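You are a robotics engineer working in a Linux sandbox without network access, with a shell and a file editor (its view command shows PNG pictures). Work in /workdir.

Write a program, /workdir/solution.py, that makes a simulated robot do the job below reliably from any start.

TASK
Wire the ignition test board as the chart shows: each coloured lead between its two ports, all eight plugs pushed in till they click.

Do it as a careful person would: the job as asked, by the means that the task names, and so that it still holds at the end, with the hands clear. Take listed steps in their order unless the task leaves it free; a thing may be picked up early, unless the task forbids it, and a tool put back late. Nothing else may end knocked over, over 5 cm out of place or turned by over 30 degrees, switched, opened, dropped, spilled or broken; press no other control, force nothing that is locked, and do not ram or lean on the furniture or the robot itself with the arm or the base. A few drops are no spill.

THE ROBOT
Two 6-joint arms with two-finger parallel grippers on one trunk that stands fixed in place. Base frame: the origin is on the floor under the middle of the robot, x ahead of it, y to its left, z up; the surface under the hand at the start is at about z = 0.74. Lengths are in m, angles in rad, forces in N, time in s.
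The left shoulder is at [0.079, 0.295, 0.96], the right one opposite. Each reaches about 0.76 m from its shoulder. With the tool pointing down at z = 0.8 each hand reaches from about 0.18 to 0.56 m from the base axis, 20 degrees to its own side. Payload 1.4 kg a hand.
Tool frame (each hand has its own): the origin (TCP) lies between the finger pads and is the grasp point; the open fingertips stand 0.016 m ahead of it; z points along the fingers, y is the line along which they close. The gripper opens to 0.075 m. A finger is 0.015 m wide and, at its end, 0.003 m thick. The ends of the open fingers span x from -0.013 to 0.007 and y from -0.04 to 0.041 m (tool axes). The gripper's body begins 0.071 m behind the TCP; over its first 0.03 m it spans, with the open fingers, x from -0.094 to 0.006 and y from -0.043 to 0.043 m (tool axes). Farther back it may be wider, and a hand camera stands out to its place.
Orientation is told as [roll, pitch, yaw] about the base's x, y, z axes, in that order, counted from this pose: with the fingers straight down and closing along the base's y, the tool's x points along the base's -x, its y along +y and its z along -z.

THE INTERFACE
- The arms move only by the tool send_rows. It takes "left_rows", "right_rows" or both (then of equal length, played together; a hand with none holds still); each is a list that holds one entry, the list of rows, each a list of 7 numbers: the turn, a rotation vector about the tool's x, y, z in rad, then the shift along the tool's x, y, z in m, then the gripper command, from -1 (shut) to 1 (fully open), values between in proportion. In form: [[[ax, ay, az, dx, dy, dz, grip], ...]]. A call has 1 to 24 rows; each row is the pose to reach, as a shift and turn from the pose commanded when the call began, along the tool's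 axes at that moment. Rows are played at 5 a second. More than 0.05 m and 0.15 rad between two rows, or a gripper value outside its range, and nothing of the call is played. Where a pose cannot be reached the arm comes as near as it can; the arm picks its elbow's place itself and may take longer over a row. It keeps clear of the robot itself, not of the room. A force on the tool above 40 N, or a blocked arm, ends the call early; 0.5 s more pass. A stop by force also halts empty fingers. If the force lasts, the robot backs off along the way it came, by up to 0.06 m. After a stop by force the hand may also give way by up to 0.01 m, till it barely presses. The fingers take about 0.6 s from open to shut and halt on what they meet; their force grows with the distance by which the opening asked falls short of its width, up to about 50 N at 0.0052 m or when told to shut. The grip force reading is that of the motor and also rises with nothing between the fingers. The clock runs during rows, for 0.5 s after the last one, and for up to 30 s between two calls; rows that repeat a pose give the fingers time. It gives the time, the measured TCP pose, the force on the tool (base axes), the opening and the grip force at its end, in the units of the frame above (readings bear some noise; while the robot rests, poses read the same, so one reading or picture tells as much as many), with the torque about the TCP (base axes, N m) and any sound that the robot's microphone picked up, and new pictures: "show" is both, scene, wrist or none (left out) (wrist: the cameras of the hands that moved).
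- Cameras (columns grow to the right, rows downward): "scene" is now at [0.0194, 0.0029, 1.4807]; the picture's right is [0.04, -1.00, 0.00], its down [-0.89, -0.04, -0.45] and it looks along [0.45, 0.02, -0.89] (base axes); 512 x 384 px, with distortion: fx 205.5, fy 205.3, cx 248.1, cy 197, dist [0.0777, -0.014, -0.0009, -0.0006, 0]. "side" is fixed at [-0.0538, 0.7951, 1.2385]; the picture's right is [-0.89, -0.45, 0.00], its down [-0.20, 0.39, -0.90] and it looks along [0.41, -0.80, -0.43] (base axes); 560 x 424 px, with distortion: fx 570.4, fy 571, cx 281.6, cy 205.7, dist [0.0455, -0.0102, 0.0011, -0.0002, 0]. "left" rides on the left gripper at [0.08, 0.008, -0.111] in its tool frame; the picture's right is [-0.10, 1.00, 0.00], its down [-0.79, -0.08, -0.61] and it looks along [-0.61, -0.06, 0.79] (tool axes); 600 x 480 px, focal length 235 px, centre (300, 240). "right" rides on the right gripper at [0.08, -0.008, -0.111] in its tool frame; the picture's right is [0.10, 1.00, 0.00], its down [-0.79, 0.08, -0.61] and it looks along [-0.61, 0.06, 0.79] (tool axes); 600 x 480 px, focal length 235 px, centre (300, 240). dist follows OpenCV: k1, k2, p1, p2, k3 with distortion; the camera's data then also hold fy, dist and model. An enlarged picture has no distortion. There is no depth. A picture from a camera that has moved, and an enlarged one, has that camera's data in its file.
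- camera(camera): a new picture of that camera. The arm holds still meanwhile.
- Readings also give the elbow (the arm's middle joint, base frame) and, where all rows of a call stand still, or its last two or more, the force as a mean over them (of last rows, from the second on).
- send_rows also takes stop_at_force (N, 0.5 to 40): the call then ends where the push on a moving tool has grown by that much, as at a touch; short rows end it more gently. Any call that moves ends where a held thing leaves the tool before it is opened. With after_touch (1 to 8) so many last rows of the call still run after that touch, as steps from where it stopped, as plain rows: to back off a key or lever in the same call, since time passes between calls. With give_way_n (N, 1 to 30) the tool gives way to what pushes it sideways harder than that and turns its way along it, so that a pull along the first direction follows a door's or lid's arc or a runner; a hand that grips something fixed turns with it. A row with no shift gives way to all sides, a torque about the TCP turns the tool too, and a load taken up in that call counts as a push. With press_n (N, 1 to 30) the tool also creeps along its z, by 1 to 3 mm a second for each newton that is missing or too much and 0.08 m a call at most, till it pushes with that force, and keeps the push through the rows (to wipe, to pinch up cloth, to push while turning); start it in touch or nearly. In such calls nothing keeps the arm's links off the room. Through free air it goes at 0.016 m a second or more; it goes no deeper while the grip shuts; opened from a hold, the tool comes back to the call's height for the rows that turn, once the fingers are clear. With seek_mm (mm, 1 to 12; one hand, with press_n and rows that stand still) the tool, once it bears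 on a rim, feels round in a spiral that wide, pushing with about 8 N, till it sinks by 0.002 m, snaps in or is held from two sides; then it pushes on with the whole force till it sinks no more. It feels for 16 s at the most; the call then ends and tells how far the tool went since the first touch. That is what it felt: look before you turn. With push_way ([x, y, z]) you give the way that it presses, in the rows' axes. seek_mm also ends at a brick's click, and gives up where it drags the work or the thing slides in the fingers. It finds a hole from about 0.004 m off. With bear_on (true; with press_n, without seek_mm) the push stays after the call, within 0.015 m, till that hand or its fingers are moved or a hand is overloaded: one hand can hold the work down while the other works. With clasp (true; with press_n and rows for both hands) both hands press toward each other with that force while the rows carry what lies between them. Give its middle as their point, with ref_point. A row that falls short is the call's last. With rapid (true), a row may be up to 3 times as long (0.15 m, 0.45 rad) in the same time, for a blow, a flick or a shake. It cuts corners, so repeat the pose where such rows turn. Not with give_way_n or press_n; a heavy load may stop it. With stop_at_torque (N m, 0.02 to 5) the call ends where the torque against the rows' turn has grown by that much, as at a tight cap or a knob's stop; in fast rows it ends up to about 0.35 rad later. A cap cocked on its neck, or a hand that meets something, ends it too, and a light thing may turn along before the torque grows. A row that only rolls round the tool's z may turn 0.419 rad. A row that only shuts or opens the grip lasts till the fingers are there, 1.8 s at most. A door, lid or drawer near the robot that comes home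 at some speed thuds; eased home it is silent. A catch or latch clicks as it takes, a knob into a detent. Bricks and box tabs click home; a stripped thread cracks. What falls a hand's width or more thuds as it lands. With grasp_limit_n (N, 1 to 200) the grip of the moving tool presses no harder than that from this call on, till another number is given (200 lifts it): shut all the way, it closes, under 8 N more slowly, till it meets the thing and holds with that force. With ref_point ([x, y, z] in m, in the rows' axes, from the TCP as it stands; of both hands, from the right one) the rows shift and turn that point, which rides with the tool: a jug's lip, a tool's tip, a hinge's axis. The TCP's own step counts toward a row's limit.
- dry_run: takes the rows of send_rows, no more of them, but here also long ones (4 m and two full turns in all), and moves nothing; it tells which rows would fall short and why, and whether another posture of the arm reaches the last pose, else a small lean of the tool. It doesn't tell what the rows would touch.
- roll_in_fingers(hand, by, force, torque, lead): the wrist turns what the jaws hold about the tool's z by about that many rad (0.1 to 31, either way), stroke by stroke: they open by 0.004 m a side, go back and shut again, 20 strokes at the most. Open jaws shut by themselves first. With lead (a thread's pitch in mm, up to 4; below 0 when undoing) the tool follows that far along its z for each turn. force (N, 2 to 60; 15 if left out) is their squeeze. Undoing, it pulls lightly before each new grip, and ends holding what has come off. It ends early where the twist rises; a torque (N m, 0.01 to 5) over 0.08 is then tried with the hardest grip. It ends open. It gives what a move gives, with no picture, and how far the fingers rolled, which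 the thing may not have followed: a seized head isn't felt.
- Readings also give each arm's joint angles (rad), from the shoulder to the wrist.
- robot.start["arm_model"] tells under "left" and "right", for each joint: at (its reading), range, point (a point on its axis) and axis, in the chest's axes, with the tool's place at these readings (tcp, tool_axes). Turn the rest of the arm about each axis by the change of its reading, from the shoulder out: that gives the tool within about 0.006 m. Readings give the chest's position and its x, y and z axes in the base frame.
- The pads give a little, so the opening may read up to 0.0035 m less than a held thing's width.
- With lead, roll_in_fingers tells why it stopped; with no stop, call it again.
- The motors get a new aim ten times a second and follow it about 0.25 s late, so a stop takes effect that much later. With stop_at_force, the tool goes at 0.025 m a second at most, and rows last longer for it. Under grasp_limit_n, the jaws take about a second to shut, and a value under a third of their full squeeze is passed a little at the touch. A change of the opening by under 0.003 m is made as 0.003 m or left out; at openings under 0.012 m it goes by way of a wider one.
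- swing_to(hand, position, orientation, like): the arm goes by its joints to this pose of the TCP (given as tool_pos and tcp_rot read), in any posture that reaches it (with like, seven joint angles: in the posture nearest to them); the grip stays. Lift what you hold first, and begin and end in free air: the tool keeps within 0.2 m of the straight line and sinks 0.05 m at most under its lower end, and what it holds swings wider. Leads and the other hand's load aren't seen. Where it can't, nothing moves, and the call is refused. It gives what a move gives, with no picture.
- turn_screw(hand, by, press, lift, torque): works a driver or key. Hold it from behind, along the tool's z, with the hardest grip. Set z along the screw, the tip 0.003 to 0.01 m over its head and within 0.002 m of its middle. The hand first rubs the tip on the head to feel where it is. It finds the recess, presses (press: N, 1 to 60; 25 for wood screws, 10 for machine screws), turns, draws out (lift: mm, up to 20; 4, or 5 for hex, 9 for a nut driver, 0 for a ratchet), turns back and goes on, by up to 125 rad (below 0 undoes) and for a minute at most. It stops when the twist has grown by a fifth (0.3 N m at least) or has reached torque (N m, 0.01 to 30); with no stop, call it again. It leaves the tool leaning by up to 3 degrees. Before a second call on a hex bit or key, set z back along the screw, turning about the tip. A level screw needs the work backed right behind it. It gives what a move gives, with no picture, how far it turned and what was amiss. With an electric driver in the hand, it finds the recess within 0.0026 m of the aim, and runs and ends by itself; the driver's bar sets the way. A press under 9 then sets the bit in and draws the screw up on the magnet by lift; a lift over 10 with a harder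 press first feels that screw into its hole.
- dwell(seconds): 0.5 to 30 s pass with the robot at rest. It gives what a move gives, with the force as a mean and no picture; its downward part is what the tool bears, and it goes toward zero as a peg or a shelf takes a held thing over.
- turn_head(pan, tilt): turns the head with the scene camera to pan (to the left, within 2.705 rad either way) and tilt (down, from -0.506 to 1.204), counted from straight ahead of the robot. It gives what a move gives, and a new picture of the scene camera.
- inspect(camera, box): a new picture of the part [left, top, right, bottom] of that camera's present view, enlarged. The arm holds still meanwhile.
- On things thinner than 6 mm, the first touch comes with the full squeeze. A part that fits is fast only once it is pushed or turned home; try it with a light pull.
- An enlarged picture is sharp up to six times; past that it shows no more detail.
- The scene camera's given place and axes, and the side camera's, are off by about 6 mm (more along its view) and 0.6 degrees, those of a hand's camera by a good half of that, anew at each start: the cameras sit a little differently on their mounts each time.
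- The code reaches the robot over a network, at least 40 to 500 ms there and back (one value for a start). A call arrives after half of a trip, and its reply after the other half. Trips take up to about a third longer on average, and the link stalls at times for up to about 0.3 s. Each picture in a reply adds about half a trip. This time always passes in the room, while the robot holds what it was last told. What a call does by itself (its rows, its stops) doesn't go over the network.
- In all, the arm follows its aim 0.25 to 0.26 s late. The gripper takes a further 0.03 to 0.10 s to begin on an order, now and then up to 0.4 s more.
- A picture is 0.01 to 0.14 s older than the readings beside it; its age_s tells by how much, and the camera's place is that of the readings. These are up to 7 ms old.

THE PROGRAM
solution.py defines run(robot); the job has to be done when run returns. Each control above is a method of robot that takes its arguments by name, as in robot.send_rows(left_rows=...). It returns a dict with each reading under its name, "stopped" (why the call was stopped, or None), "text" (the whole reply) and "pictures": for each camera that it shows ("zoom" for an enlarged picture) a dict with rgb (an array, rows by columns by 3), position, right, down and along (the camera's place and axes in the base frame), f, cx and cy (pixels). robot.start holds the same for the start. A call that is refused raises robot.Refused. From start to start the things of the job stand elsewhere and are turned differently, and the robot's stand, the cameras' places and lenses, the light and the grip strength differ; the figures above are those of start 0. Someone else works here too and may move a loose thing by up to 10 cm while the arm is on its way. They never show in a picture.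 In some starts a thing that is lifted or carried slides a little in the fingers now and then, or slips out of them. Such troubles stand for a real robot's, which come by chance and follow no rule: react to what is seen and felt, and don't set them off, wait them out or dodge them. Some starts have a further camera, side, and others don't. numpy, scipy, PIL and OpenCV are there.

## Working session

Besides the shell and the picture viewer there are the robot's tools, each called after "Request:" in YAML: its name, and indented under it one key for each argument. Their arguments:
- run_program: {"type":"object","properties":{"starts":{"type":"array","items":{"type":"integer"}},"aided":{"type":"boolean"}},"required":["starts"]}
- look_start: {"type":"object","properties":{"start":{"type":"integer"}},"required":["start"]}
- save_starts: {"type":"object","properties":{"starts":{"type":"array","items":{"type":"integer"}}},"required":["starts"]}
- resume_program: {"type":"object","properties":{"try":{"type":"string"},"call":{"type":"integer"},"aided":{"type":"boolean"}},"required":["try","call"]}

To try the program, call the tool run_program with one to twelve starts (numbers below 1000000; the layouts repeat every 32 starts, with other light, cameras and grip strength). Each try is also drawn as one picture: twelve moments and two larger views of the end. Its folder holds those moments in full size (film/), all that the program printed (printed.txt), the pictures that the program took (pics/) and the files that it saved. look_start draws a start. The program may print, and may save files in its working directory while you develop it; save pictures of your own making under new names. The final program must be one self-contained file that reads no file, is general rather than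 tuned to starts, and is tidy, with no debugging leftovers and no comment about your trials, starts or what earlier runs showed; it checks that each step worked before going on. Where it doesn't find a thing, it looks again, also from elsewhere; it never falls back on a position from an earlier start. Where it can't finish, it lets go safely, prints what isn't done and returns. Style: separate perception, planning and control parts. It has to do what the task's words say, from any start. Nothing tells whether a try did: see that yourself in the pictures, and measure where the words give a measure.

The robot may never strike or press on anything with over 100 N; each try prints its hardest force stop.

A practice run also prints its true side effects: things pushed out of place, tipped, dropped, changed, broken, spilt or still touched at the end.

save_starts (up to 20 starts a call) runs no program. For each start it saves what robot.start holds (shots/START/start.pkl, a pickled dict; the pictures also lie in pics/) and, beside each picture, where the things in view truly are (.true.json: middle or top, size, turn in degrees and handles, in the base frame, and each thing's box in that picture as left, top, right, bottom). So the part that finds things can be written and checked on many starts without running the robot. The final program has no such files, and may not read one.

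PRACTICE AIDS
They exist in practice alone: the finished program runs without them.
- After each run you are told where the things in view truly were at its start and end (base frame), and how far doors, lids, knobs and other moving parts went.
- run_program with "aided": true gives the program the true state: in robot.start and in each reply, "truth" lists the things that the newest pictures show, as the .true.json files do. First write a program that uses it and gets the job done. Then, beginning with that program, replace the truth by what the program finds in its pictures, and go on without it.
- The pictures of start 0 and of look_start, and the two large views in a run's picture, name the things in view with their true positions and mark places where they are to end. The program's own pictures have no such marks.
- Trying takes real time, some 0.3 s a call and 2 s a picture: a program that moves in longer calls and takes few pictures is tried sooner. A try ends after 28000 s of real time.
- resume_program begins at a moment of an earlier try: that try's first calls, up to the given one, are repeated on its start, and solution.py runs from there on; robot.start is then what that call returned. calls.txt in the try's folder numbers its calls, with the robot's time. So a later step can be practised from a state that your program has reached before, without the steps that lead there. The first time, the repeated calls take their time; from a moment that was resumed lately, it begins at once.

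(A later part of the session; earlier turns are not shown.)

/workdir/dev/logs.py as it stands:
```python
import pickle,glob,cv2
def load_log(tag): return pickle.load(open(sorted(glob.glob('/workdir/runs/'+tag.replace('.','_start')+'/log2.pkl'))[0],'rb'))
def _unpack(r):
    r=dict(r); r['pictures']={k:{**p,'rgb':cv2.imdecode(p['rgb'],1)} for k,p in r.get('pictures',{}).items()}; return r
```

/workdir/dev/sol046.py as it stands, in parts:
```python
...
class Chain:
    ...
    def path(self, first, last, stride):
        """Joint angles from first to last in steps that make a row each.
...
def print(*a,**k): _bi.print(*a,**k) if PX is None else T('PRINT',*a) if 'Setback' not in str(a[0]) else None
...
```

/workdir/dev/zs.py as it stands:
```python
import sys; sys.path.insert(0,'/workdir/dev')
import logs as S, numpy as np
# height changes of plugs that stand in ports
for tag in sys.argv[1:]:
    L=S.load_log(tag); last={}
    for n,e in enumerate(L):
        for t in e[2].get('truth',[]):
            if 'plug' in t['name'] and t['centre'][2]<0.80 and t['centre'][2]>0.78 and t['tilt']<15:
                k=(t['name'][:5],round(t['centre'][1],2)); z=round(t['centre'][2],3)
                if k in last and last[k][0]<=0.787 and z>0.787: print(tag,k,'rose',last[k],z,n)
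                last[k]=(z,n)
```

Request:
run_program:
  starts: [51,52,54,56,57,58,60,63,47,33]
  aided: true

```text
start 51: the program ran to its end; ended at 540 s after 363 calls; force stops 0; side effects: none; picture: runs/046_start51/film.png
truly, at the start (base frame, m): red lead middle [0.341, 0.004, 0.742]; red bullet plug middle [0.34, 0.203, 0.746], turned 8.0 degrees; red bullet plug middle [0.34, -0.195, 0.746], turned 179.0 degrees; white lead middle [0.373, 0.14, 0.742]; white bullet plug middle [0.349, 0.297, 0.746], turned -173.0 degrees; white bullet plug middle [0.398, -0.018, 0.746], turned 16.0 degrees; yellow lead middle [0.413, 0.005, 0.742]; yellow bullet plug middle [0.412, 0.204, 0.746], turned 178.0 degrees; yellow bullet plug middle [0.414, -0.194, 0.746], turned 162.0 degrees; green lead middle [0.448, -0.007, 0.742]; green bullet plug middle [0.447, 0.152, 0.746], turned 2.0 degrees; green bullet plug middle [0.449, -0.166, 0.746], turned 12.0 degrees; blue work t-shirt middle [0.518, -0.407, 0.783], its own corners (two of the hem, then the upper outer ends) [[0.635, -0.441, 0.742], [0.565, -0.3, 0.742], [0.514, -0.329, 0.749], [0.543, -0.449, 0.741]], the middle of its top edge [0.451, -0.303, 0.745], 12% lying open; thrust washer middle [0.382, 0.35, 0.748], turned 90.0 degrees; case dowel middle [0.44, 0.35, 0.754], turned 90.0 degrees; thrust washer middle [0.382, 0.4, 0.748], turned 90.0 degrees
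truly, at the end (base frame, m): red lead middle [0.551, 0.14, 0.884]; red bullet plug middle [0.533, 0.238, 0.786], turned 173.0 degrees; red bullet plug middle [0.533, 0.053, 0.786], turned -59.0 degrees; white lead middle [0.545, 0.115, 0.872]; white bullet plug middle [0.533, 0.162, 0.786], turned 177.0 degrees; white bullet plug middle [0.533, 0.091, 0.786], turned -67.0 degrees; yellow lead middle [0.547, -0.106, 0.883]; yellow bullet plug middle [0.533, -0.023, 0.786], turned -101.0 degrees; yellow bullet plug middle [0.533, -0.207, 0.786], turned 4.0 degrees; green lead middle [0.544, -0.086, 0.873]; green bullet plug middle [0.533, -0.061, 0.786], turned -100.0 degrees; green bullet plug middle [0.533, -0.13, 0.786], turned 7.0 degrees; shift drum middle [0.5, 0.395, 0.791], turned 90.0 degrees; blue work t-shirt middle [0.518, -0.407, 0.783], its own corners (two of the hem, then the upper outer ends) [[0.635, -0.441, 0.742], [0.565, -0.3, 0.742], [0.514, -0.329, 0.749], [0.543, -0.449, 0.741]], the middle of its top edge [0.451, -0.303, 0.745], 12% lying open; thrust washer middle [0.382, 0.4, 0.748], turned 90.0 degrees; case dowel middle [0.44, 0.4, 0.754], turned 90.0 degrees
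seated 8 calls 364 setbacks 1 rests 2

start 52: the program ran to its end; ended at 844 s after 564 calls; force stops 0; side effects: none; picture: runs/046_start52/film.png
truly, at the start (base frame, m): red lead middle [0.359, 0.101, 0.742]; red bullet plug middle [0.363, 0.3, 0.746], turned 7.0 degrees; red bullet plug middle [0.354, -0.098, 0.746], turned 178.0 degrees; white lead middle [0.385, 0.065, 0.742]; white bullet plug middle [0.388, 0.224, 0.746], turned 177.0 degrees; white bullet plug middle [0.383, -0.094, 0.746], turned 6.0 degrees; yellow lead middle [0.429, 0.108, 0.742]; yellow bullet plug middle [0.439, 0.307, 0.746], turned 175.0 degrees; yellow bullet plug middle [0.42, -0.091, 0.746], turned 157.0 degrees; green lead middle [0.448, -0.016, 0.742]; green bullet plug middle [0.436, 0.143, 0.746], turned 5.0 degrees; green bullet plug middle [0.459, -0.174, 0.746], turned 16.0 degrees; thrust washer middle [0.382, 0.4, 0.748], turned 90.0 degrees; case dowel middle [0.44, 0.4, 0.754], turned 90.0 degrees; thrust washer middle [0.382, 0.45, 0.748], turned 90.0 degrees; shift drum middle [0.5, 0.445, 0.791], turned 90.0 degrees
truly, at the end (base frame, m): red lead middle [0.547, 0.189, 0.885]; red bullet plug middle [0.533, 0.103, 0.786], turned -78.0 degrees; white lead middle [0.539, 0.17, 0.875]; white bullet plug middle [0.533, 0.141, 0.786], turned -19.0 degrees; yellow lead middle [0.545, -0.057, 0.885]; yellow bullet plug middle [0.533, 0.027, 0.786], turned -127.0 degrees; yellow bullet plug middle [0.533, -0.157, 0.786], turned 13.0 degrees; green lead middle [0.54, -0.044, 0.875]; green bullet plug middle [0.533, -0.011, 0.786], turned -170.0 degrees; green bullet plug middle [0.533, -0.08, 0.786], turned 15.0 degrees; shift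 drum middle [0.5, 0.445, 0.791], turned 90.0 degrees; thrust washer middle [0.382, 0.45, 0.748], turned 90.0 degrees; thrust washer middle [0.382, 0.4, 0.748], turned 90.0 degrees; blue work t-shirt middle [0.519, -0.357, 0.783], its own corners (two of the hem, then the upper outer ends) [[0.635, -0.391, 0.742], [0.565, -0.249, 0.742], [0.514, -0.279, 0.749], [0.543, -0.399, 0.741]], the middle of its top edge [0.451, -0.253, 0.745], 12% lying open; countershaft middle [0.55, 0.395, 0.795], turned 90.0 degrees; main shaft middle [0.6, 0.445, 0.803], turned 90.0 degrees
seated 8 calls 565 setbacks 4 rests 2

start 54: the program ran to its end; ended at 437 s after 350 calls; force stops 0; side effects: none; picture: runs/046_start54/film.png
truly, at the start (base frame, m): red lead middle [0.298, 0.09, 0.742]; red bullet plug middle [0.299, 0.289, 0.746], turned 8.0 degrees; red bullet plug middle [0.298, -0.109, 0.746], turned 179.0 degrees; white lead middle [0.335, 0.046, 0.742]; white bullet plug middle [0.336, 0.205, 0.746], turned 178.0 degrees; white bullet plug middle [0.335, -0.113, 0.746], turned 7.0 degrees; yellow lead middle [0.378, 0.014, 0.742]; yellow bullet plug middle [0.381, 0.213, 0.746], turned 177.0 degrees; yellow bullet plug middle [0.377, -0.185, 0.746], turned 160.0 degrees; green lead middle [0.41, 0.02, 0.742]; green bullet plug middle [0.41, 0.179, 0.746], turned 1.0 degrees; green bullet plug middle [0.409, -0.139, 0.746], turned 11.0 degrees; thrust washer middle [0.332, 0.35, 0.748], turned 90.0 degrees; case dowel middle [0.39, 0.35, 0.754], turned 90.0 degrees; countershaft middle [0.5, 0.345, 0.795], turned 90.0 degrees; shift drum middle [0.45, 0.395, 0.791], turned 90.0 degrees
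truly, at the end (base frame, m): red lead middle [0.488, 0.143, 0.886]; red bullet plug middle [0.483, 0.238, 0.786], turned -177.0 degrees; red bullet plug middle [0.483, 0.053, 0.786], turned -80.0 degrees; white lead middle [0.491, 0.119, 0.874]; white bullet plug middle [0.483, 0.162, 0.786], turned -178.0 degrees; white bullet plug middle [0.483, 0.091, 0.786], turned -44.0 degrees; yellow lead middle [0.5, -0.116, 0.884]; yellow bullet plug middle [0.483, -0.023, 0.786], turned -179.0 degrees; yellow bullet plug middle [0.483, -0.207, 0.786], turned 7.0 degrees; green lead middle [0.488, -0.091, 0.875]; green bullet plug middle [0.483, -0.061, 0.786], turned -97.0 degrees; green bullet plug middle [0.483, -0.13, 0.786], turned 16.0 degrees; shift drum middle [0.45, 0.395, 0.791], turned 90.0 degrees; thrust washer middle [0.332, 0.4, 0.748], turned 90.0 degrees; case dowel middle [0.39, 0.4, 0.754], turned 90.0 degrees; blue work t-shirt middle [0.468, -0.407, 0.783], its own corners (two of the hem, then the upper outer ends) [[0.585, -0.441, 0.742], [0.515, -0.3, 0.742], [0.464, -0.329, 0.749], [0.493, -0.449, 0.741]], the middle of its top edge [0.401, -0.303, 0.745], 12% lying open
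seated 8 calls 351 setbacks 0 rests 0

start 56: the program ran to its end; ended at 906 s after 584 calls; force stops 0; side effects: none; picture: runs/046_start56/film.png
truly, at the start (base frame, m): red lead middle [0.359, 0.093, 0.742]; red bullet plug middle [0.373, 0.291, 0.746], turned 175.0 degrees; red bullet plug middle [0.344, -0.106, 0.746], turned -4.0 degrees; white lead middle [0.402, 0.132, 0.742]; white bullet plug middle [0.422, 0.29, 0.746], turned 168.0 degrees; white bullet plug middle [0.397, -0.026, 0.746], turned 1.0 degrees; yellow lead middle [0.385, 0.011, 0.744]; yellow bullet plug middle [0.467, 0.191, 0.746], turned 150.0 degrees; yellow bullet plug middle [0.336, -0.18, 0.746], turned -6.0 degrees; green lead middle [0.429, -0.047, 0.742]; green bullet plug middle [0.444, 0.111, 0.746], turned 0.0 degrees; green bullet plug middle [0.415, -0.206, 0.746], turned -3.0 degrees; thrust washer middle [0.382, 0.35, 0.748], turned 90.0 degrees; case dowel middle [0.44, 0.35, 0.754], turned 90.0 degrees; thrust washer middle [0.382, 0.4, 0.748], turned 90.0 degrees; countershaft middle [0.55, 0.345, 0.795], turned 90.0 degrees
truly, at the end (base frame, m): red lead middle [0.545, 0.139, 0.885]; red bullet plug middle [0.533, 0.238, 0.786], turned -179.0 degrees; red bullet plug middle [0.533, 0.053, 0.786], turned -78.0 degrees; white lead middle [0.543, 0.114, 0.871]; white bullet plug middle [0.533, 0.162, 0.786], turned 176.0 degrees; white bullet plug middle [0.533, 0.091, 0.786], turned -80.0 degrees; yellow lead middle [0.545, -0.108, 0.884]; yellow bullet plug middle [0.533, -0.023, 0.786], turned -80.0 degrees; yellow bullet plug middle [0.533, -0.207, 0.786], turned -22.0 degrees; green lead middle [0.545, -0.088, 0.874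]; green bullet plug middle [0.533, -0.061, 0.786], turned -139.0 degrees; green bullet plug middle [0.533, -0.13, 0.786], turned 5.0 degrees; shift drum middle [0.5, 0.395, 0.791], turned 90.0 degrees; thrust washer middle [0.382, 0.4, 0.748], turned 90.0 degrees; case dowel middle [0.44, 0.4, 0.754], turned 90.0 degrees; blue work t-shirt middle [0.518, -0.407, 0.783], its own corners (two of the hem, then the upper outer ends) [[0.635, -0.441, 0.742], [0.565, -0.3, 0.742], [0.514, -0.329, 0.749], [0.543, -0.449, 0.741]], the middle of its top edge [0.451, -0.303, 0.745], 12% lying open
seated 8 calls 585 setbacks 1 rests 3

start 57: the program ran to its end; ended at 722 s after 426 calls; force stops 1, the hardest at 40 N; side effects: none; picture: runs/046_start57/film.png
truly, at the start (base frame, m): red lead middle [0.364, -0.013, 0.742]; red bullet plug middle [0.387, 0.181, 0.746], turned 3.0 degrees; red bullet plug middle [0.339, -0.207, 0.746], turned 178.0 degrees; white lead middle [0.346, -0.041, 0.744]; white bullet plug middle [0.306, 0.112, 0.746], turned 20.0 degrees; white bullet plug middle [0.4, -0.19, 0.746], turned -157.0 degrees; yellow lead middle [0.413, -0.107, 0.742]; yellow bullet plug middle [0.427, 0.091, 0.746], turned 171.0 degrees; yellow bullet plug middle [0.396, -0.305, 0.746], turned 171.0 degrees; green lead middle [0.462, -0.09, 0.742]; green bullet plug middle [0.464, 0.069, 0.746], turned 0.0 degrees; green bullet plug middle [0.459, -0.249, 0.746], turned 11.0 degrees; thrust washer middle [0.382, 0.25, 0.748], turned 90.0 degrees; case dowel middle [0.44, 0.25, 0.754], turned 90.0 degrees; thrust washer middle [0.382, 0.3, 0.748], turned 90.0 degrees; case dowel middle [0.44, 0.3, 0.754], turned 90.0 degrees
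truly, at the end (base frame, m): red lead middle [0.546, 0.038, 0.885]; red bullet plug middle [0.533, 0.138, 0.786], turned 176.0 degrees; red bullet plug middle [0.533, -0.047, 0.786], turned -86.0 degrees; white lead middle [0.539, 0.016, 0.874]; white bullet plug middle [0.533, 0.062, 0.786], turned 147.0 degrees; white bullet plug middle [0.533, -0.009, 0.786], turned -1.0 degrees; yellow lead middle [0.547, -0.207, 0.883]; yellow bullet plug middle [0.533, -0.123, 0.786], turned -114.0 degrees; yellow bullet plug middle [0.533, -0.307, 0.786], turned 12.0 degrees; green lead middle [0.543, -0.191, 0.875]; green bullet plug middle [0.533, -0.161, 0.786], turned -158.0 degrees; green bullet plug middle [0.533, -0.23, 0.786], turned 18.0 degrees; purple marked gear middle [0.37, 0.51, 0.748], turned 90.0 degrees; blue work t-shirt middle [0.518, -0.507, 0.783], its own corners (two of the hem, then the upper outer ends) [[0.635, -0.541, 0.742], [0.565, -0.4, 0.742], [0.514, -0.429, 0.749], [0.543, -0.549, 0.741]], the middle of its top edge [0.451, -0.403, 0.745], 12% lying open; shift drum middle [0.5, 0.295, 0.791], turned 90.0 degrees; thrust washer middle [0.382, 0.3, 0.748], turned 90.0 degrees
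seated 8 calls 427 setbacks 0 rests 1

start 58: the program ran to its end; ended at 609 s after 430 calls; force stops 0; side effects: none; picture: runs/046_start58/film.png
truly, at the start (base frame, m): red lead middle [0.352, 0.049, 0.742]; red bullet plug middle [0.358, 0.248, 0.746], turned 11.0 degrees; red bullet plug middle [0.346, -0.15, 0.746], turned 177.0 degrees; white lead middle [0.379, 0.042, 0.742]; white bullet plug middle [0.385, 0.201, 0.746], turned 171.0 degrees; white bullet plug middle [0.379, -0.117, 0.746], turned 175.0 degrees; yellow lead middle [0.403, 0.082, 0.742]; yellow bullet plug middle [0.391, 0.281, 0.746], turned -179.0 degrees; yellow bullet plug middle [0.415, -0.117, 0.746], turned -178.0 degrees; green lead middle [0.457, 0.031, 0.742]; green bullet plug middle [0.459, 0.19, 0.746], turned 1.0 degrees; green bullet plug middle [0.457, -0.128, 0.746], turned 11.0 degrees; thrust washer middle [0.382, 0.4, 0.748], turned 90.0 degrees; blue work t-shirt middle [0.518, -0.357, 0.783], its own corners (two of the hem, then the upper outer ends) [[0.635, -0.391, 0.742], [0.565, -0.25, 0.742], [0.514, -0.279, 0.749], [0.543, -0.399, 0.741]], the middle of its top edge [0.451, -0.253, 0.745], 12% lying open; case dowel middle [0.44, 0.4, 0.754], turned 90.0 degrees; thrust washer middle [0.382, 0.45, 0.748], turned 90.0 degrees
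truly, at the end (base frame, m): red lead middle [0.544, 0.19, 0.885]; red bullet plug middle [0.533, 0.288, 0.786], turned -178.0 degrees; red bullet plug middle [0.533, 0.103, 0.786], turned -71.0 degrees; white lead middle [0.542, 0.169, 0.873]; white bullet plug middle [0.533, 0.212, 0.786], turned -161.0 degrees; white bullet plug middle [0.533, 0.141, 0.786], turned -27.0 degrees; yellow lead middle [0.552, -0.055, 0.88]; yellow bullet plug middle [0.533, 0.027, 0.786], turned -44.0 degrees; yellow bullet plug middle [0.533, -0.157, 0.786], turned -20.0 degrees; green lead middle [0.544, -0.037, 0.874]; green bullet plug middle [0.533, -0.011, 0.786], turned -108.0 degrees; green bullet plug middle [0.533, -0.08, 0.786], turned 22.0 degrees; shift drum middle [0.5, 0.445, 0.791], turned 90.0 degrees; thrust washer middle [0.382, 0.45, 0.748], turned 90.0 degrees; thrust washer middle [0.382, 0.4, 0.748], turned 90.0 degrees; case dowel middle [0.44, 0.4, 0.754], turned 90.0 degrees
seated 8 calls 431 setbacks 0 rests 2

start 60: the program ran to its end; ended at 664 s after 407 calls; force stops 0; side effects: none; picture: runs/046_start60/film.png
truly, at the start (base frame, m): red lead middle [0.304, 0.024, 0.742]; red bullet plug middle [0.302, 0.223, 0.746], turned 9.0 degrees; red bullet plug middle [0.305, -0.175, 0.746], turned 180.0 degrees; white lead middle [0.337, 0.099, 0.742]; white bullet plug middle [0.333, 0.257, 0.746], turned 180.0 degrees; white bullet plug middle [0.34, -0.061, 0.746], turned 9.0 degrees; yellow lead middle [0.373, 0.075, 0.742]; yellow bullet plug middle [0.383, 0.274, 0.746], turned 175.0 degrees; yellow bullet plug middle [0.364, -0.124, 0.746], turned 175.0 degrees; green lead middle [0.395, 0.035, 0.742]; green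 bullet plug middle [0.423, 0.19, 0.746], turned 160.0 degrees; green bullet plug middle [0.393, -0.123, 0.746], turned 4.0 degrees; thrust washer middle [0.332, 0.4, 0.748], turned 90.0 degrees; case dowel middle [0.39, 0.4, 0.754], turned 90.0 degrees; countershaft middle [0.5, 0.395, 0.795], turned 90.0 degrees; shift drum middle [0.45, 0.445, 0.791], turned 90.0 degrees
truly, at the end (base frame, m): red lead middle [0.49, 0.188, 0.885]; red bullet plug middle [0.483, 0.288, 0.786], turned -178.0 degrees; red bullet plug middle [0.483, 0.103, 0.786], turned -123.0 degrees; white lead middle [0.487, 0.17, 0.86]; white bullet plug middle [0.483, 0.212, 0.787], turned -179.0 degrees; white bullet plug middle [0.483, 0.141, 0.786], turned -59.0 degrees; yellow lead middle [0.5, -0.049, 0.877]; yellow bullet plug middle [0.483, 0.027, 0.786], turned -88.0 degrees; yellow bullet plug middle [0.483, -0.157, 0.786], turned -22.0 degrees; green lead middle [0.501, -0.041, 0.872]; green bullet plug middle [0.483, -0.011, 0.786], turned -116.0 degrees; green bullet plug middle [0.483, -0.08, 0.786], turned 12.0 degrees; shift drum middle [0.45, 0.445, 0.791], turned 90.0 degrees; thrust washer middle [0.332, 0.45, 0.748], turned 90.0 degrees; countershaft middle [0.5, 0.395, 0.795], turned 90.0 degrees; thrust washer middle [0.332, 0.4, 0.748], turned 90.0 degrees
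seated 8 calls 408 setbacks 0 rests 3

start 63: the program ran to its end; ended at 500 s after 407 calls; force stops 0; side effects: none; picture: runs/046_start63/film.png
truly, at the start (base frame, m): red lead middle [0.283, 0.029, 0.742]; red bullet plug middle [0.291, 0.228, 0.746], turned 6.0 degrees; red bullet plug middle [0.274, -0.169, 0.746], turned 177.0 degrees; white lead middle [0.321, -0.005, 0.742]; white bullet plug middle [0.32, 0.153, 0.746], turned 179.0 degrees; white bullet plug middle [0.322, -0.165, 0.746], turned 8.0 degrees; yellow lead middle [0.379, 0.089, 0.742]; yellow bullet plug middle [0.408, 0.286, 0.746], turned 170.0 degrees; yellow bullet plug middle [0.352, -0.108, 0.746], turned 152.0 degrees; green lead middle [0.406, 0.035, 0.742]; green bullet plug middle [0.406, 0.194, 0.746], turned 1.0 degrees; green bullet plug middle [0.406, -0.124, 0.746], turned 12.0 degrees; countershaft middle [0.5, 0.395, 0.795], turned 90.0 degrees; case dowel middle [0.39, 0.4, 0.754], turned 90.0 degrees; thrust washer middle [0.332, 0.4, 0.748], turned 90.0 degrees; shift drum middle [0.45, 0.445, 0.791], turned 90.0 degrees
truly, at the end (base frame, m): red lead middle [0.49, 0.192, 0.886]; red bullet plug middle [0.483, 0.288, 0.787], turned -178.0 degrees; red bullet plug middle [0.483, 0.103, 0.786], turned -66.0 degrees; white lead middle [0.5, 0.161, 0.862]; white bullet plug middle [0.483, 0.212, 0.786], turned -177.0 degrees; white bullet plug middle [0.483, 0.141, 0.786], turned -67.0 degrees; yellow lead middle [0.481, -0.036, 0.854]; yellow bullet plug middle [0.483, 0.027, 0.786], turned -45.0 degrees; yellow bullet plug middle [0.483, -0.157, 0.786], turned -4.0 degrees; green lead middle [0.494, -0.042, 0.875]; green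 bullet plug middle [0.483, -0.011, 0.786], turned -97.0 degrees; green bullet plug middle [0.483, -0.08, 0.786], turned 22.0 degrees; shift drum middle [0.45, 0.445, 0.791], turned 90.0 degrees; case dowel middle [0.39, 0.45, 0.754], turned 90.0 degrees; thrust washer middle [0.332, 0.45, 0.748], turned 90.0 degrees; thrust washer middle [0.332, 0.4, 0.748], turned 90.0 degrees
seated 8 calls 408 setbacks 0 rests 1

start 47: the program ran to its end; ended at 500 s after 367 calls; force stops 0; side effects: none; picture: runs/046_start47/film.png
truly, at the start (base frame, m): red lead middle [0.304, 0.034, 0.743]; red bullet plug middle [0.346, 0.227, 0.746], turned -7.0 degrees; red bullet plug middle [0.295, -0.16, 0.746], turned -172.0 degrees; white lead middle [0.317, -0.05, 0.744]; white bullet plug middle [0.314, 0.109, 0.746], turned 11.0 degrees; white bullet plug middle [0.319, -0.209, 0.746], turned 178.0 degrees; yellow lead middle [0.311, -0.011, 0.742]; yellow bullet plug middle [0.293, 0.183, 0.746], turned 170.0 degrees; yellow bullet plug middle [0.354, -0.202, 0.746], turned -176.0 degrees; green lead middle [0.396, -0.003, 0.742]; green bullet plug middle [0.39, 0.156, 0.746], turned 3.0 degrees; green bullet plug middle [0.402, -0.162, 0.746], turned 14.0 degrees; thrust washer middle [0.332, 0.3, 0.748], turned 90.0 degrees; case dowel middle [0.39, 0.3, 0.754], turned 90.0 degrees; blue work t-shirt middle [0.469, -0.457, 0.783], its own corners (two of the hem, then the upper outer ends) [[0.585, -0.491, 0.742], [0.515, -0.349, 0.742], [0.464, -0.379, 0.749], [0.493, -0.499, 0.741]], the middle of its top edge [0.401, -0.353, 0.745], 12% lying open; thrust washer middle [0.332, 0.35, 0.748], turned 90.0 degrees
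truly, at the end (base frame, m): red lead middle [0.494, 0.088, 0.887]; red bullet plug middle [0.483, 0.188, 0.786], turned 112.0 degrees; red bullet plug middle [0.483, 0.003, 0.786], turned 7.0 degrees; white lead middle [0.494, 0.063, 0.872]; white bullet plug middle [0.483, 0.112, 0.786], turned 146.0 degrees; white bullet plug middle [0.483, 0.041, 0.786], turned -75.0 degrees; yellow lead middle [0.507, -0.155, 0.879]; yellow bullet plug middle [0.483, -0.073, 0.786], turned -101.0 degrees; yellow bullet plug middle [0.483, -0.257, 0.786], turned 5.0 degrees; green lead middle [0.491, -0.14, 0.875]; green bullet plug middle [0.483, -0.111, 0.786], turned -131.0 degrees; green bullet plug middle [0.483, -0.18, 0.786], turned 4.0 degrees; blue work t-shirt middle [0.469, -0.457, 0.783], its own corners (two of the hem, then the upper outer ends) [[0.585, -0.491, 0.742], [0.515, -0.349, 0.742], [0.464, -0.379, 0.749], [0.493, -0.499, 0.741]], the middle of its top edge [0.401, -0.353, 0.745], 12% lying open; shift drum middle [0.45, 0.345, 0.791], turned 90.0 degrees; purple marked gear middle [0.32, 0.56, 0.748], turned 90.0 degrees; case dowel middle [0.39, 0.35, 0.754], turned 90.0 degrees
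seated 8 calls 368 setbacks 1 rests 1

start 33: the program ran to its end; ended at 567 s after 404 calls; force stops 0; side effects: none; picture: runs/046_start33/film.png
truly, at the start (base frame, m): red lead middle [0.332, 0.042, 0.742]; red bullet plug middle [0.334, 0.241, 0.746], turned 8.0 degrees; red bullet plug middle [0.33, -0.157, 0.746], turned 179.0 degrees; white lead middle [0.383, -0.002, 0.742]; white bullet plug middle [0.374, 0.157, 0.746], turned -178.0 degrees; white bullet plug middle [0.393, -0.161, 0.746], turned 11.0 degrees; yellow lead middle [0.411, -0.03, 0.742]; yellow bullet plug middle [0.407, 0.169, 0.746], turned 179.0 degrees; yellow bullet plug middle [0.416, -0.229, 0.746], turned 162.0 degrees; green lead middle [0.457, 0.07, 0.742]; green bullet plug middle [0.461, 0.229, 0.746], turned 0.0 degrees; green bullet plug middle [0.453, -0.089, 0.746], turned 10.0 degrees; thrust washer middle [0.382, 0.35, 0.748], turned 90.0 degrees; case dowel middle [0.44, 0.35, 0.754], turned 90.0 degrees; thrust washer middle [0.382, 0.4, 0.748], turned 90.0 degrees; case dowel middle [0.44, 0.4, 0.754], turned 90.0 degrees
truly, at the end (base frame, m): red lead middle [0.545, 0.14, 0.885]; red bullet plug middle [0.533, 0.238, 0.786], turned -178.0 degrees; red bullet plug middle [0.533, 0.053, 0.786], turned -76.0 degrees; white lead middle [0.544, 0.117, 0.873]; white bullet plug middle [0.533, 0.162, 0.786], turned 177.0 degrees; white bullet plug middle [0.533, 0.091, 0.786], turned -75.0 degrees; yellow lead middle [0.549, -0.106, 0.883]; yellow bullet plug middle [0.533, -0.023, 0.786], turned -100.0 degrees; yellow bullet plug middle [0.533, -0.207, 0.786], turned 0.0 degrees; green lead middle [0.546, -0.089, 0.874]; green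 bullet plug middle [0.533, -0.061, 0.786], turned -145.0 degrees; green bullet plug middle [0.533, -0.13, 0.786], turned 21.0 degrees; shift drum middle [0.5, 0.395, 0.791], turned 90.0 degrees; blue work t-shirt middle [0.519, -0.407, 0.783], its own corners (two of the hem, then the upper outer ends) [[0.635, -0.441, 0.742], [0.565, -0.299, 0.742], [0.514, -0.329, 0.749], [0.543, -0.449, 0.741]], the middle of its top edge [0.451, -0.303, 0.745], 12% lying open; thrust washer middle [0.382, 0.4, 0.748], turned 90.0 degrees; case dowel middle [0.44, 0.4, 0.754], turned 90.0 degrees
seated 8 calls 405 setbacks 0 rests 1
```

```bash
cd /workdir; python3 dev/tr.py 046 | cut -c1-260; python3 dev/zs.py 046.52 046.57 046.60 046.63 046.56; grep -n -i "stop" runs/046_start57/trace.txt | cut -c1-300; grep -h -c leant runs/046_*/trace.txt
```

```text
33 170 ryE (-116,-240)h-87 33/-0:h-89d-1 @183[13,6,L33] F8>-0 F8>1 F8>4 * F22>14 F22>14
33 288 lrA (-198,221)h88 33/0:h90d-1 @300[11,6,L34] F8>3 F8>0 F8>5 * F22>15
33 348 lr2 (-148,-14)h-144 25/12:h-144d1 @362[13,3,L30] F8>2 F8>-2 F8>4 * F22>14
47 51 rg5 (-87,16)h165 31/-6:h162d21 @63[17,8,L27] F8>1 F8>1 F8>7 * F22>14
47 115 lwC (-169,138)h93 33/-0:h92d3 SB:not_hold_a_plug
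51 46 lw1 (-109,-3)h-170 SB:lies_out_of_reach
52 51 lw1 (-104,-58)h-134 33/6:h-132d21 @65[10,8,L33] F8>4 F22>9 [11,4,L32] F26>10 [11,5,L32] F28>11 [11,5,L30]
52 149 lg5 (-87,27)h160 25/-6:h155d13!(1,2,-1,L18) 15/-6:h155d14 @173[11,8,L20] F8>-0 F8>0 F8>4 * F22>14 F22>14
52 258 lr2 (-142,-27)h-136 31/12:h-135d3 @272[12,3,L28] F8>-0x4 F8>-1 F8>3x3 F22>11 [12,-1,L27] * F26>14
52 415 ry4 (-150,50)h124 SB:does_not_stay_put
52 436 ry4 (-152,49)h128 SB:does_not_stay_put
52 457 ry4 (-152,49)h128 SB:does_not_stay_put
52 478 ry4 (-152,49)h127 SB:does_not_stay_put
54 243 ryE (-106,-194)h-91 33/-0:h-91d-1 @256[11,6,L33] F8>1x3 F8>1 F8>5x3 * F22>14
56 55 rg5 (-95,22)h159 25/-12:h160d16 @68[10,5,L21] F8>1 F8>3 SB:badly_in_the_hand REST(-117,55) F0>10t56x203
56 109 lg5 (-109,56)h133 31/-6:h131d22 @121[12,7,L31] F8>1 F8>1 F8>2 F8>8 * F22>14
56 243 ry4 (-120,60)h116 25/-12:h120d-1 @257[12,3,L30] F8>8t3 F22>8t4 [11,3,L29] F26>9t4 [11,3,L29] F28>10t5 [11,3,L29]
56 307 lwC (-111,270)h78 33/0:h79d-1 @320[12,6,L33] F8>2 F8>3 F22>9 [12,4,L31] F26>10 [12,4,L30] F28>10 [12,4,L30]
56 450 lrA (-160,271)h84 33/0:h85d0 @463[11,6,L34] F8>-1 F8>-1 F8>5 * F22>15
56 516 lr2 (-154,-14)h-145 28/6:h-144d1 @530[11,2,L25] F8>-1t3 F8>-2 F8>4 * F22>14
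57 158 ryE (-136,-215)h-98 33/-0:h-98d-0 @170[11,6,L34] F8>5 F22>9 [10,5,L32] F26>10 [10,5,L30] 205:blocked F28>10 [10,5,L26]
57 257 ry4 (-153,47)h125 33/-6:h125d1 @271[11,5,L32] F8>2 F8>0 F8>4 F22>10 [11,3,L30] F26>10 [11,3,L30] F28>11 [11,3,L30]
57 329 ry4 (-0,-38)h-180 47/0: @342[9,5,L42] 344:F40! F22>15t4
58 10 rgD (-76,-188)h-94 28/6:h-91d-4!(1,-0,2,L21) 25/6:h-91d-2 @38[12,5,L27] noloc noloc F8>-0 F8>-2x4 F8>7 * F22>14
58 368 ry4 (-151,49)h125 33/-0:h126d-0 @380[11,5,L32] F8>5 F22>10t3 [11,5,L31] F26>10t4 [11,5,L30] F28>10t4 [11,5,L31]
63 139 rg5 (-90,24)h146 33/-6:h127d48 @154[12,9,L30] F8>2 F8>-1x3 F8>4 * F22>14
63 240 lr2 (-141,-6)h-148 25/20:h-150d-1 @254[11,2,L25] F8>3t3 F22>8t3 [12,-1,L28] F26>10 [11,-1,L27] 278:blocked F28>10x5 [11,1,L24]
136:205 TXT ['stopped in row 14 (right hand): the arm was blocked; the commanded pose is now the measured one']
235:344 TXT ['heard: snap', 'stopped in row 9 (right hand): the force on the tool passed its limit at 40 N (the readings are from after the stop); the commanded pose is now the measured one']
0
0
0
0
0
0
0
0
0
0
```

View /workdir/runs/046_start52/film.png

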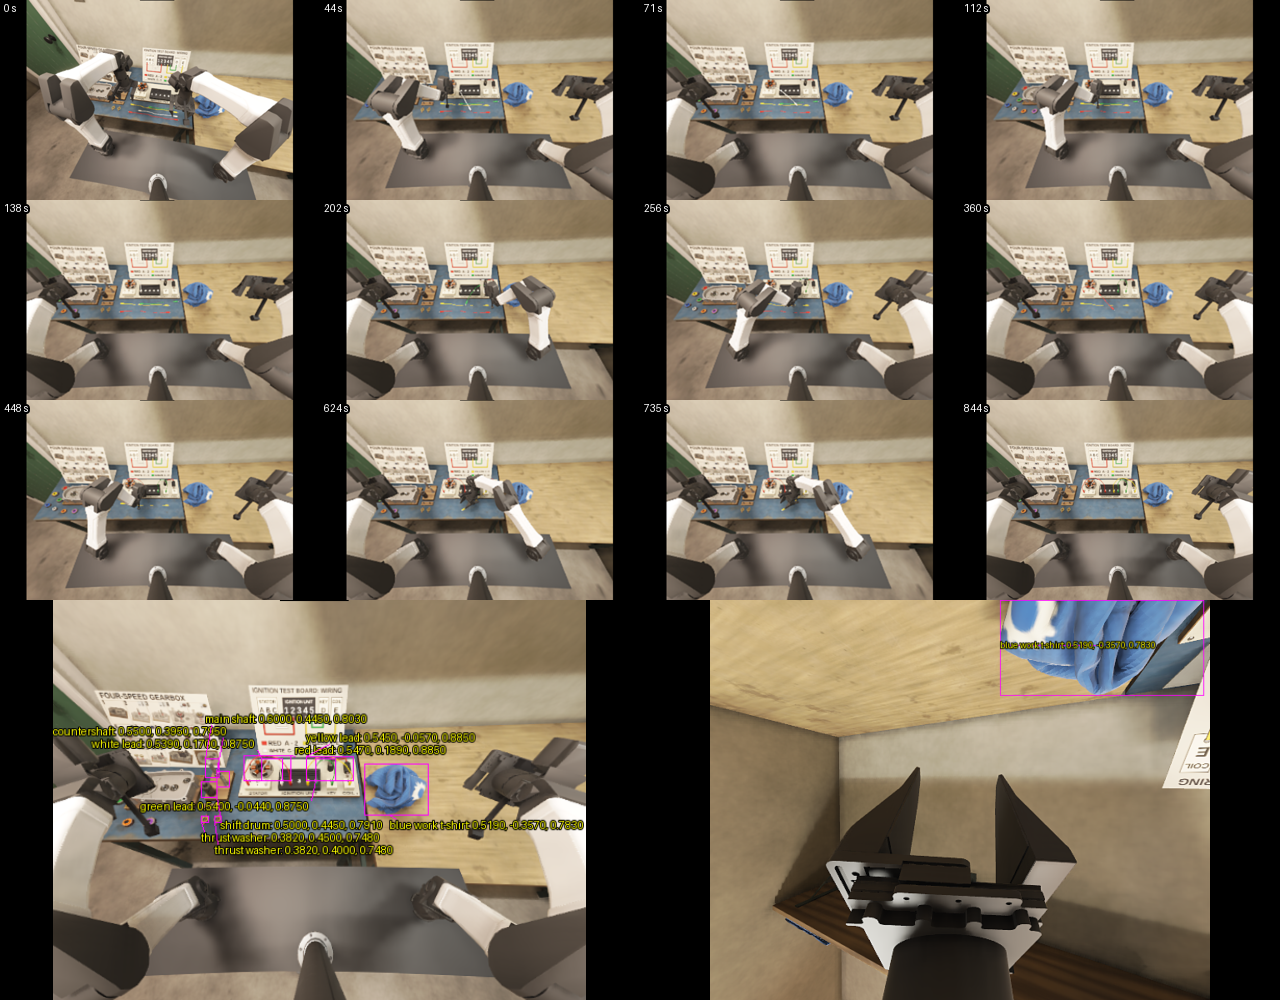

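```bash
cd /workdir; awk '$1>=412 && $1<=437' runs/046_start52/trace.txt | cut -c1-220; awk '$1>=495 && $1<=520' runs/046_start52/trace.txt | cut -c1-220; python3 - <<'E'
import sys; sys.path.insert(0,'/workdir/dev')
import logs as S
L=S.load_log('046.52'); last={}
for n,e in enumerate(L):
    for t in e[2].get('truth',[]):
        if 'plug' in t['name'] and t['centre'][0]>.52: last[t['name'][:5],round(t['centre'][1],2)]=(n,t['centre'][2])
print(last)
E
```

```text
415  stands green D 0.73 [0.0]
415 CHOOSE t=555 right yellow 4 -29.72 [-149.5 49.9 -35.9] hd124 dip4 truth-err[1.7 -0.2 -2.4] dip1 lean33 roll0 c0.0 crowd [0.0]
417  loc  err[3.8 -16.3 -3.4][-3.3 2.5 -0.5]
418 plug None 0.34
418  replan lean28 roll45 c1.3
420  loc  err[7.6 -21.3 -1.4][-3.8 0.8 -0.3]
421  plug [-151.6 49.1 -33.3] hd127 dip-0 sh0.90 truth-err[-0.6 -1.2 0.7] dip1 miss [2.2 20.7 -51.7]
421  replan lean31 roll0 c0.1
423  loc  err[2.1 -14.6 -2.8][-3.3 2.5 -0.3]
424 plug None 0.28
424  replan lean28 roll45 c1.1
426  loc  err[7.6 -22.0 -2.1][-3.9 0.8 -0.5]
427  plug [-151.6 49.1 -33.3] hd128 dip-2 sh0.90 truth-err[-0.7 -1.3 1.0] dip1 miss [10.1 17.7 -52.7]
427  replan lean31 roll-6 c0.7
429  loc  err[2.2 -14.6 -3.1][-3.3 2.5 -0.4]
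430 plug None 0.27
430  replan lean25 roll45 c1.6
432  loc  err[7.6 -21.7 -2.0][-3.9 0.8 -0.5]
433  plug [-151.6 49.2 -33.3] hd128 dip-2 sh0.89 truth-err[-0.6 -1.2 0.9] dip1 miss [7.5 17.5 -54.2]
433  replan lean31 roll0 c0.1
433 SETBACK the yellow plug does not stay put
436  stands green D 0.73 [0.0]
436 CHOOSE t=603 right yellow 4 -27.07 [-151.6 49.2 -33.3] hd128 dip-2 truth-err[-0.6 -1.2 0.9] dip1 lean31 roll0 c0.1 crowd [0.0]
495  loc  err[7.9 -21.6 -1.2][-3.8 0.8 -0.4]
496  plug [-151.6 49.1 -33.2] hd127 dip-1 sh0.90 truth-err[-0.6 -1.3 0.9] dip1 miss [-1.3 17.3 -53.7]
496  replan lean31 roll-0 c0.1
496 SETBACK the yellow plug does not stay put
499  stands green D 0.72 [0.0]
499 CHOOSE t=749 left yellow 4 -21.57 [-151.6 49.1 -33.2] hd127 dip-1 truth-err[-0.6 -1.3 0.9] dip1 lean5 roll-0 c8.2 crowd [0.0]
501  loc  err[-3.4 1.7 2.3][1.1 0.9 1.1]
502  plug [-151.1 50.2 -33.9] hd125 dip0 sh0.80 truth-err[-0.0 -0.1 0.1] dip1 miss [1.0 -0.6 -57.1]
502  replan lean25 roll-12 c2.4
504  loc  err[-0.7 0.7 5.2][1.0 0.8 1.2]
505 plug None 0.31
505  replan lean47 roll45 c11.9
507  loc  err[-5.3 -3.2 -5.1][0.2 1.4 0.2]
508  plug [-152.7 48.4 -32.5] hd129 dip-2 sh0.87 truth-err[-1.9 -2.0 1.7] dip1 miss [-1.9 18.2 -49.5]
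508  replan lean5 roll0 c8.2
510  loc  err[-2.6 1.8 2.1][1.2 0.4 1.3]
511  plug [-150.9 49.7 -34.3] hd126 dip-0 sh0.81 truth-err[0.2 -0.5 -0.2] dip1 miss [-0.0 -0.7 -58.7]
513  plug [-150.2 50.9 -34.3] hd126 dip1 sh0.78 truth-err[0.9 0.6 -0.4] dip1 miss [5.1 -0.7 -24.3]
515  plug [-151.0 51.3 -34.7] hd126 dip1 sh0.80 truth-err[0.1 1.0 -0.8] dip1 miss [0.9 -0.6 -8.8]
517  plug [-151.5 50.8 -35.1] hd126 dip1 sh0.76 truth-err[-0.4 0.5 -1.3] dip1 miss [-0.7 -0.1 -1.3]
517  closein True open26 [-0.7 -0.1 1.3] lean6 given1
518  grip 0.0 0.0099
520  held out11.4 deep4.6 y-0.5 lean5.9 yaw0.8 sh0.77 w9.9 truth-err[0.7 0.7 -0.5] dip0
520 REST [-184.7 30.9 -12.7] [-0.59 0.81 0.01]
{('white', 0.21): (564, 0.786), ('white', 0.14): (564, 0.786), ('green', -0.08): (564, 0.786), ('green', -0.01): (564, 0.786), ('red b', 0.29): (564, 0.786), ('red b', 0.1): (564, 0.786), ('yello', -0.15): (359, 0.83), ('yello', -0.16): (564, 0.786), ('yello', 0.03): (564, 0.786)}
```

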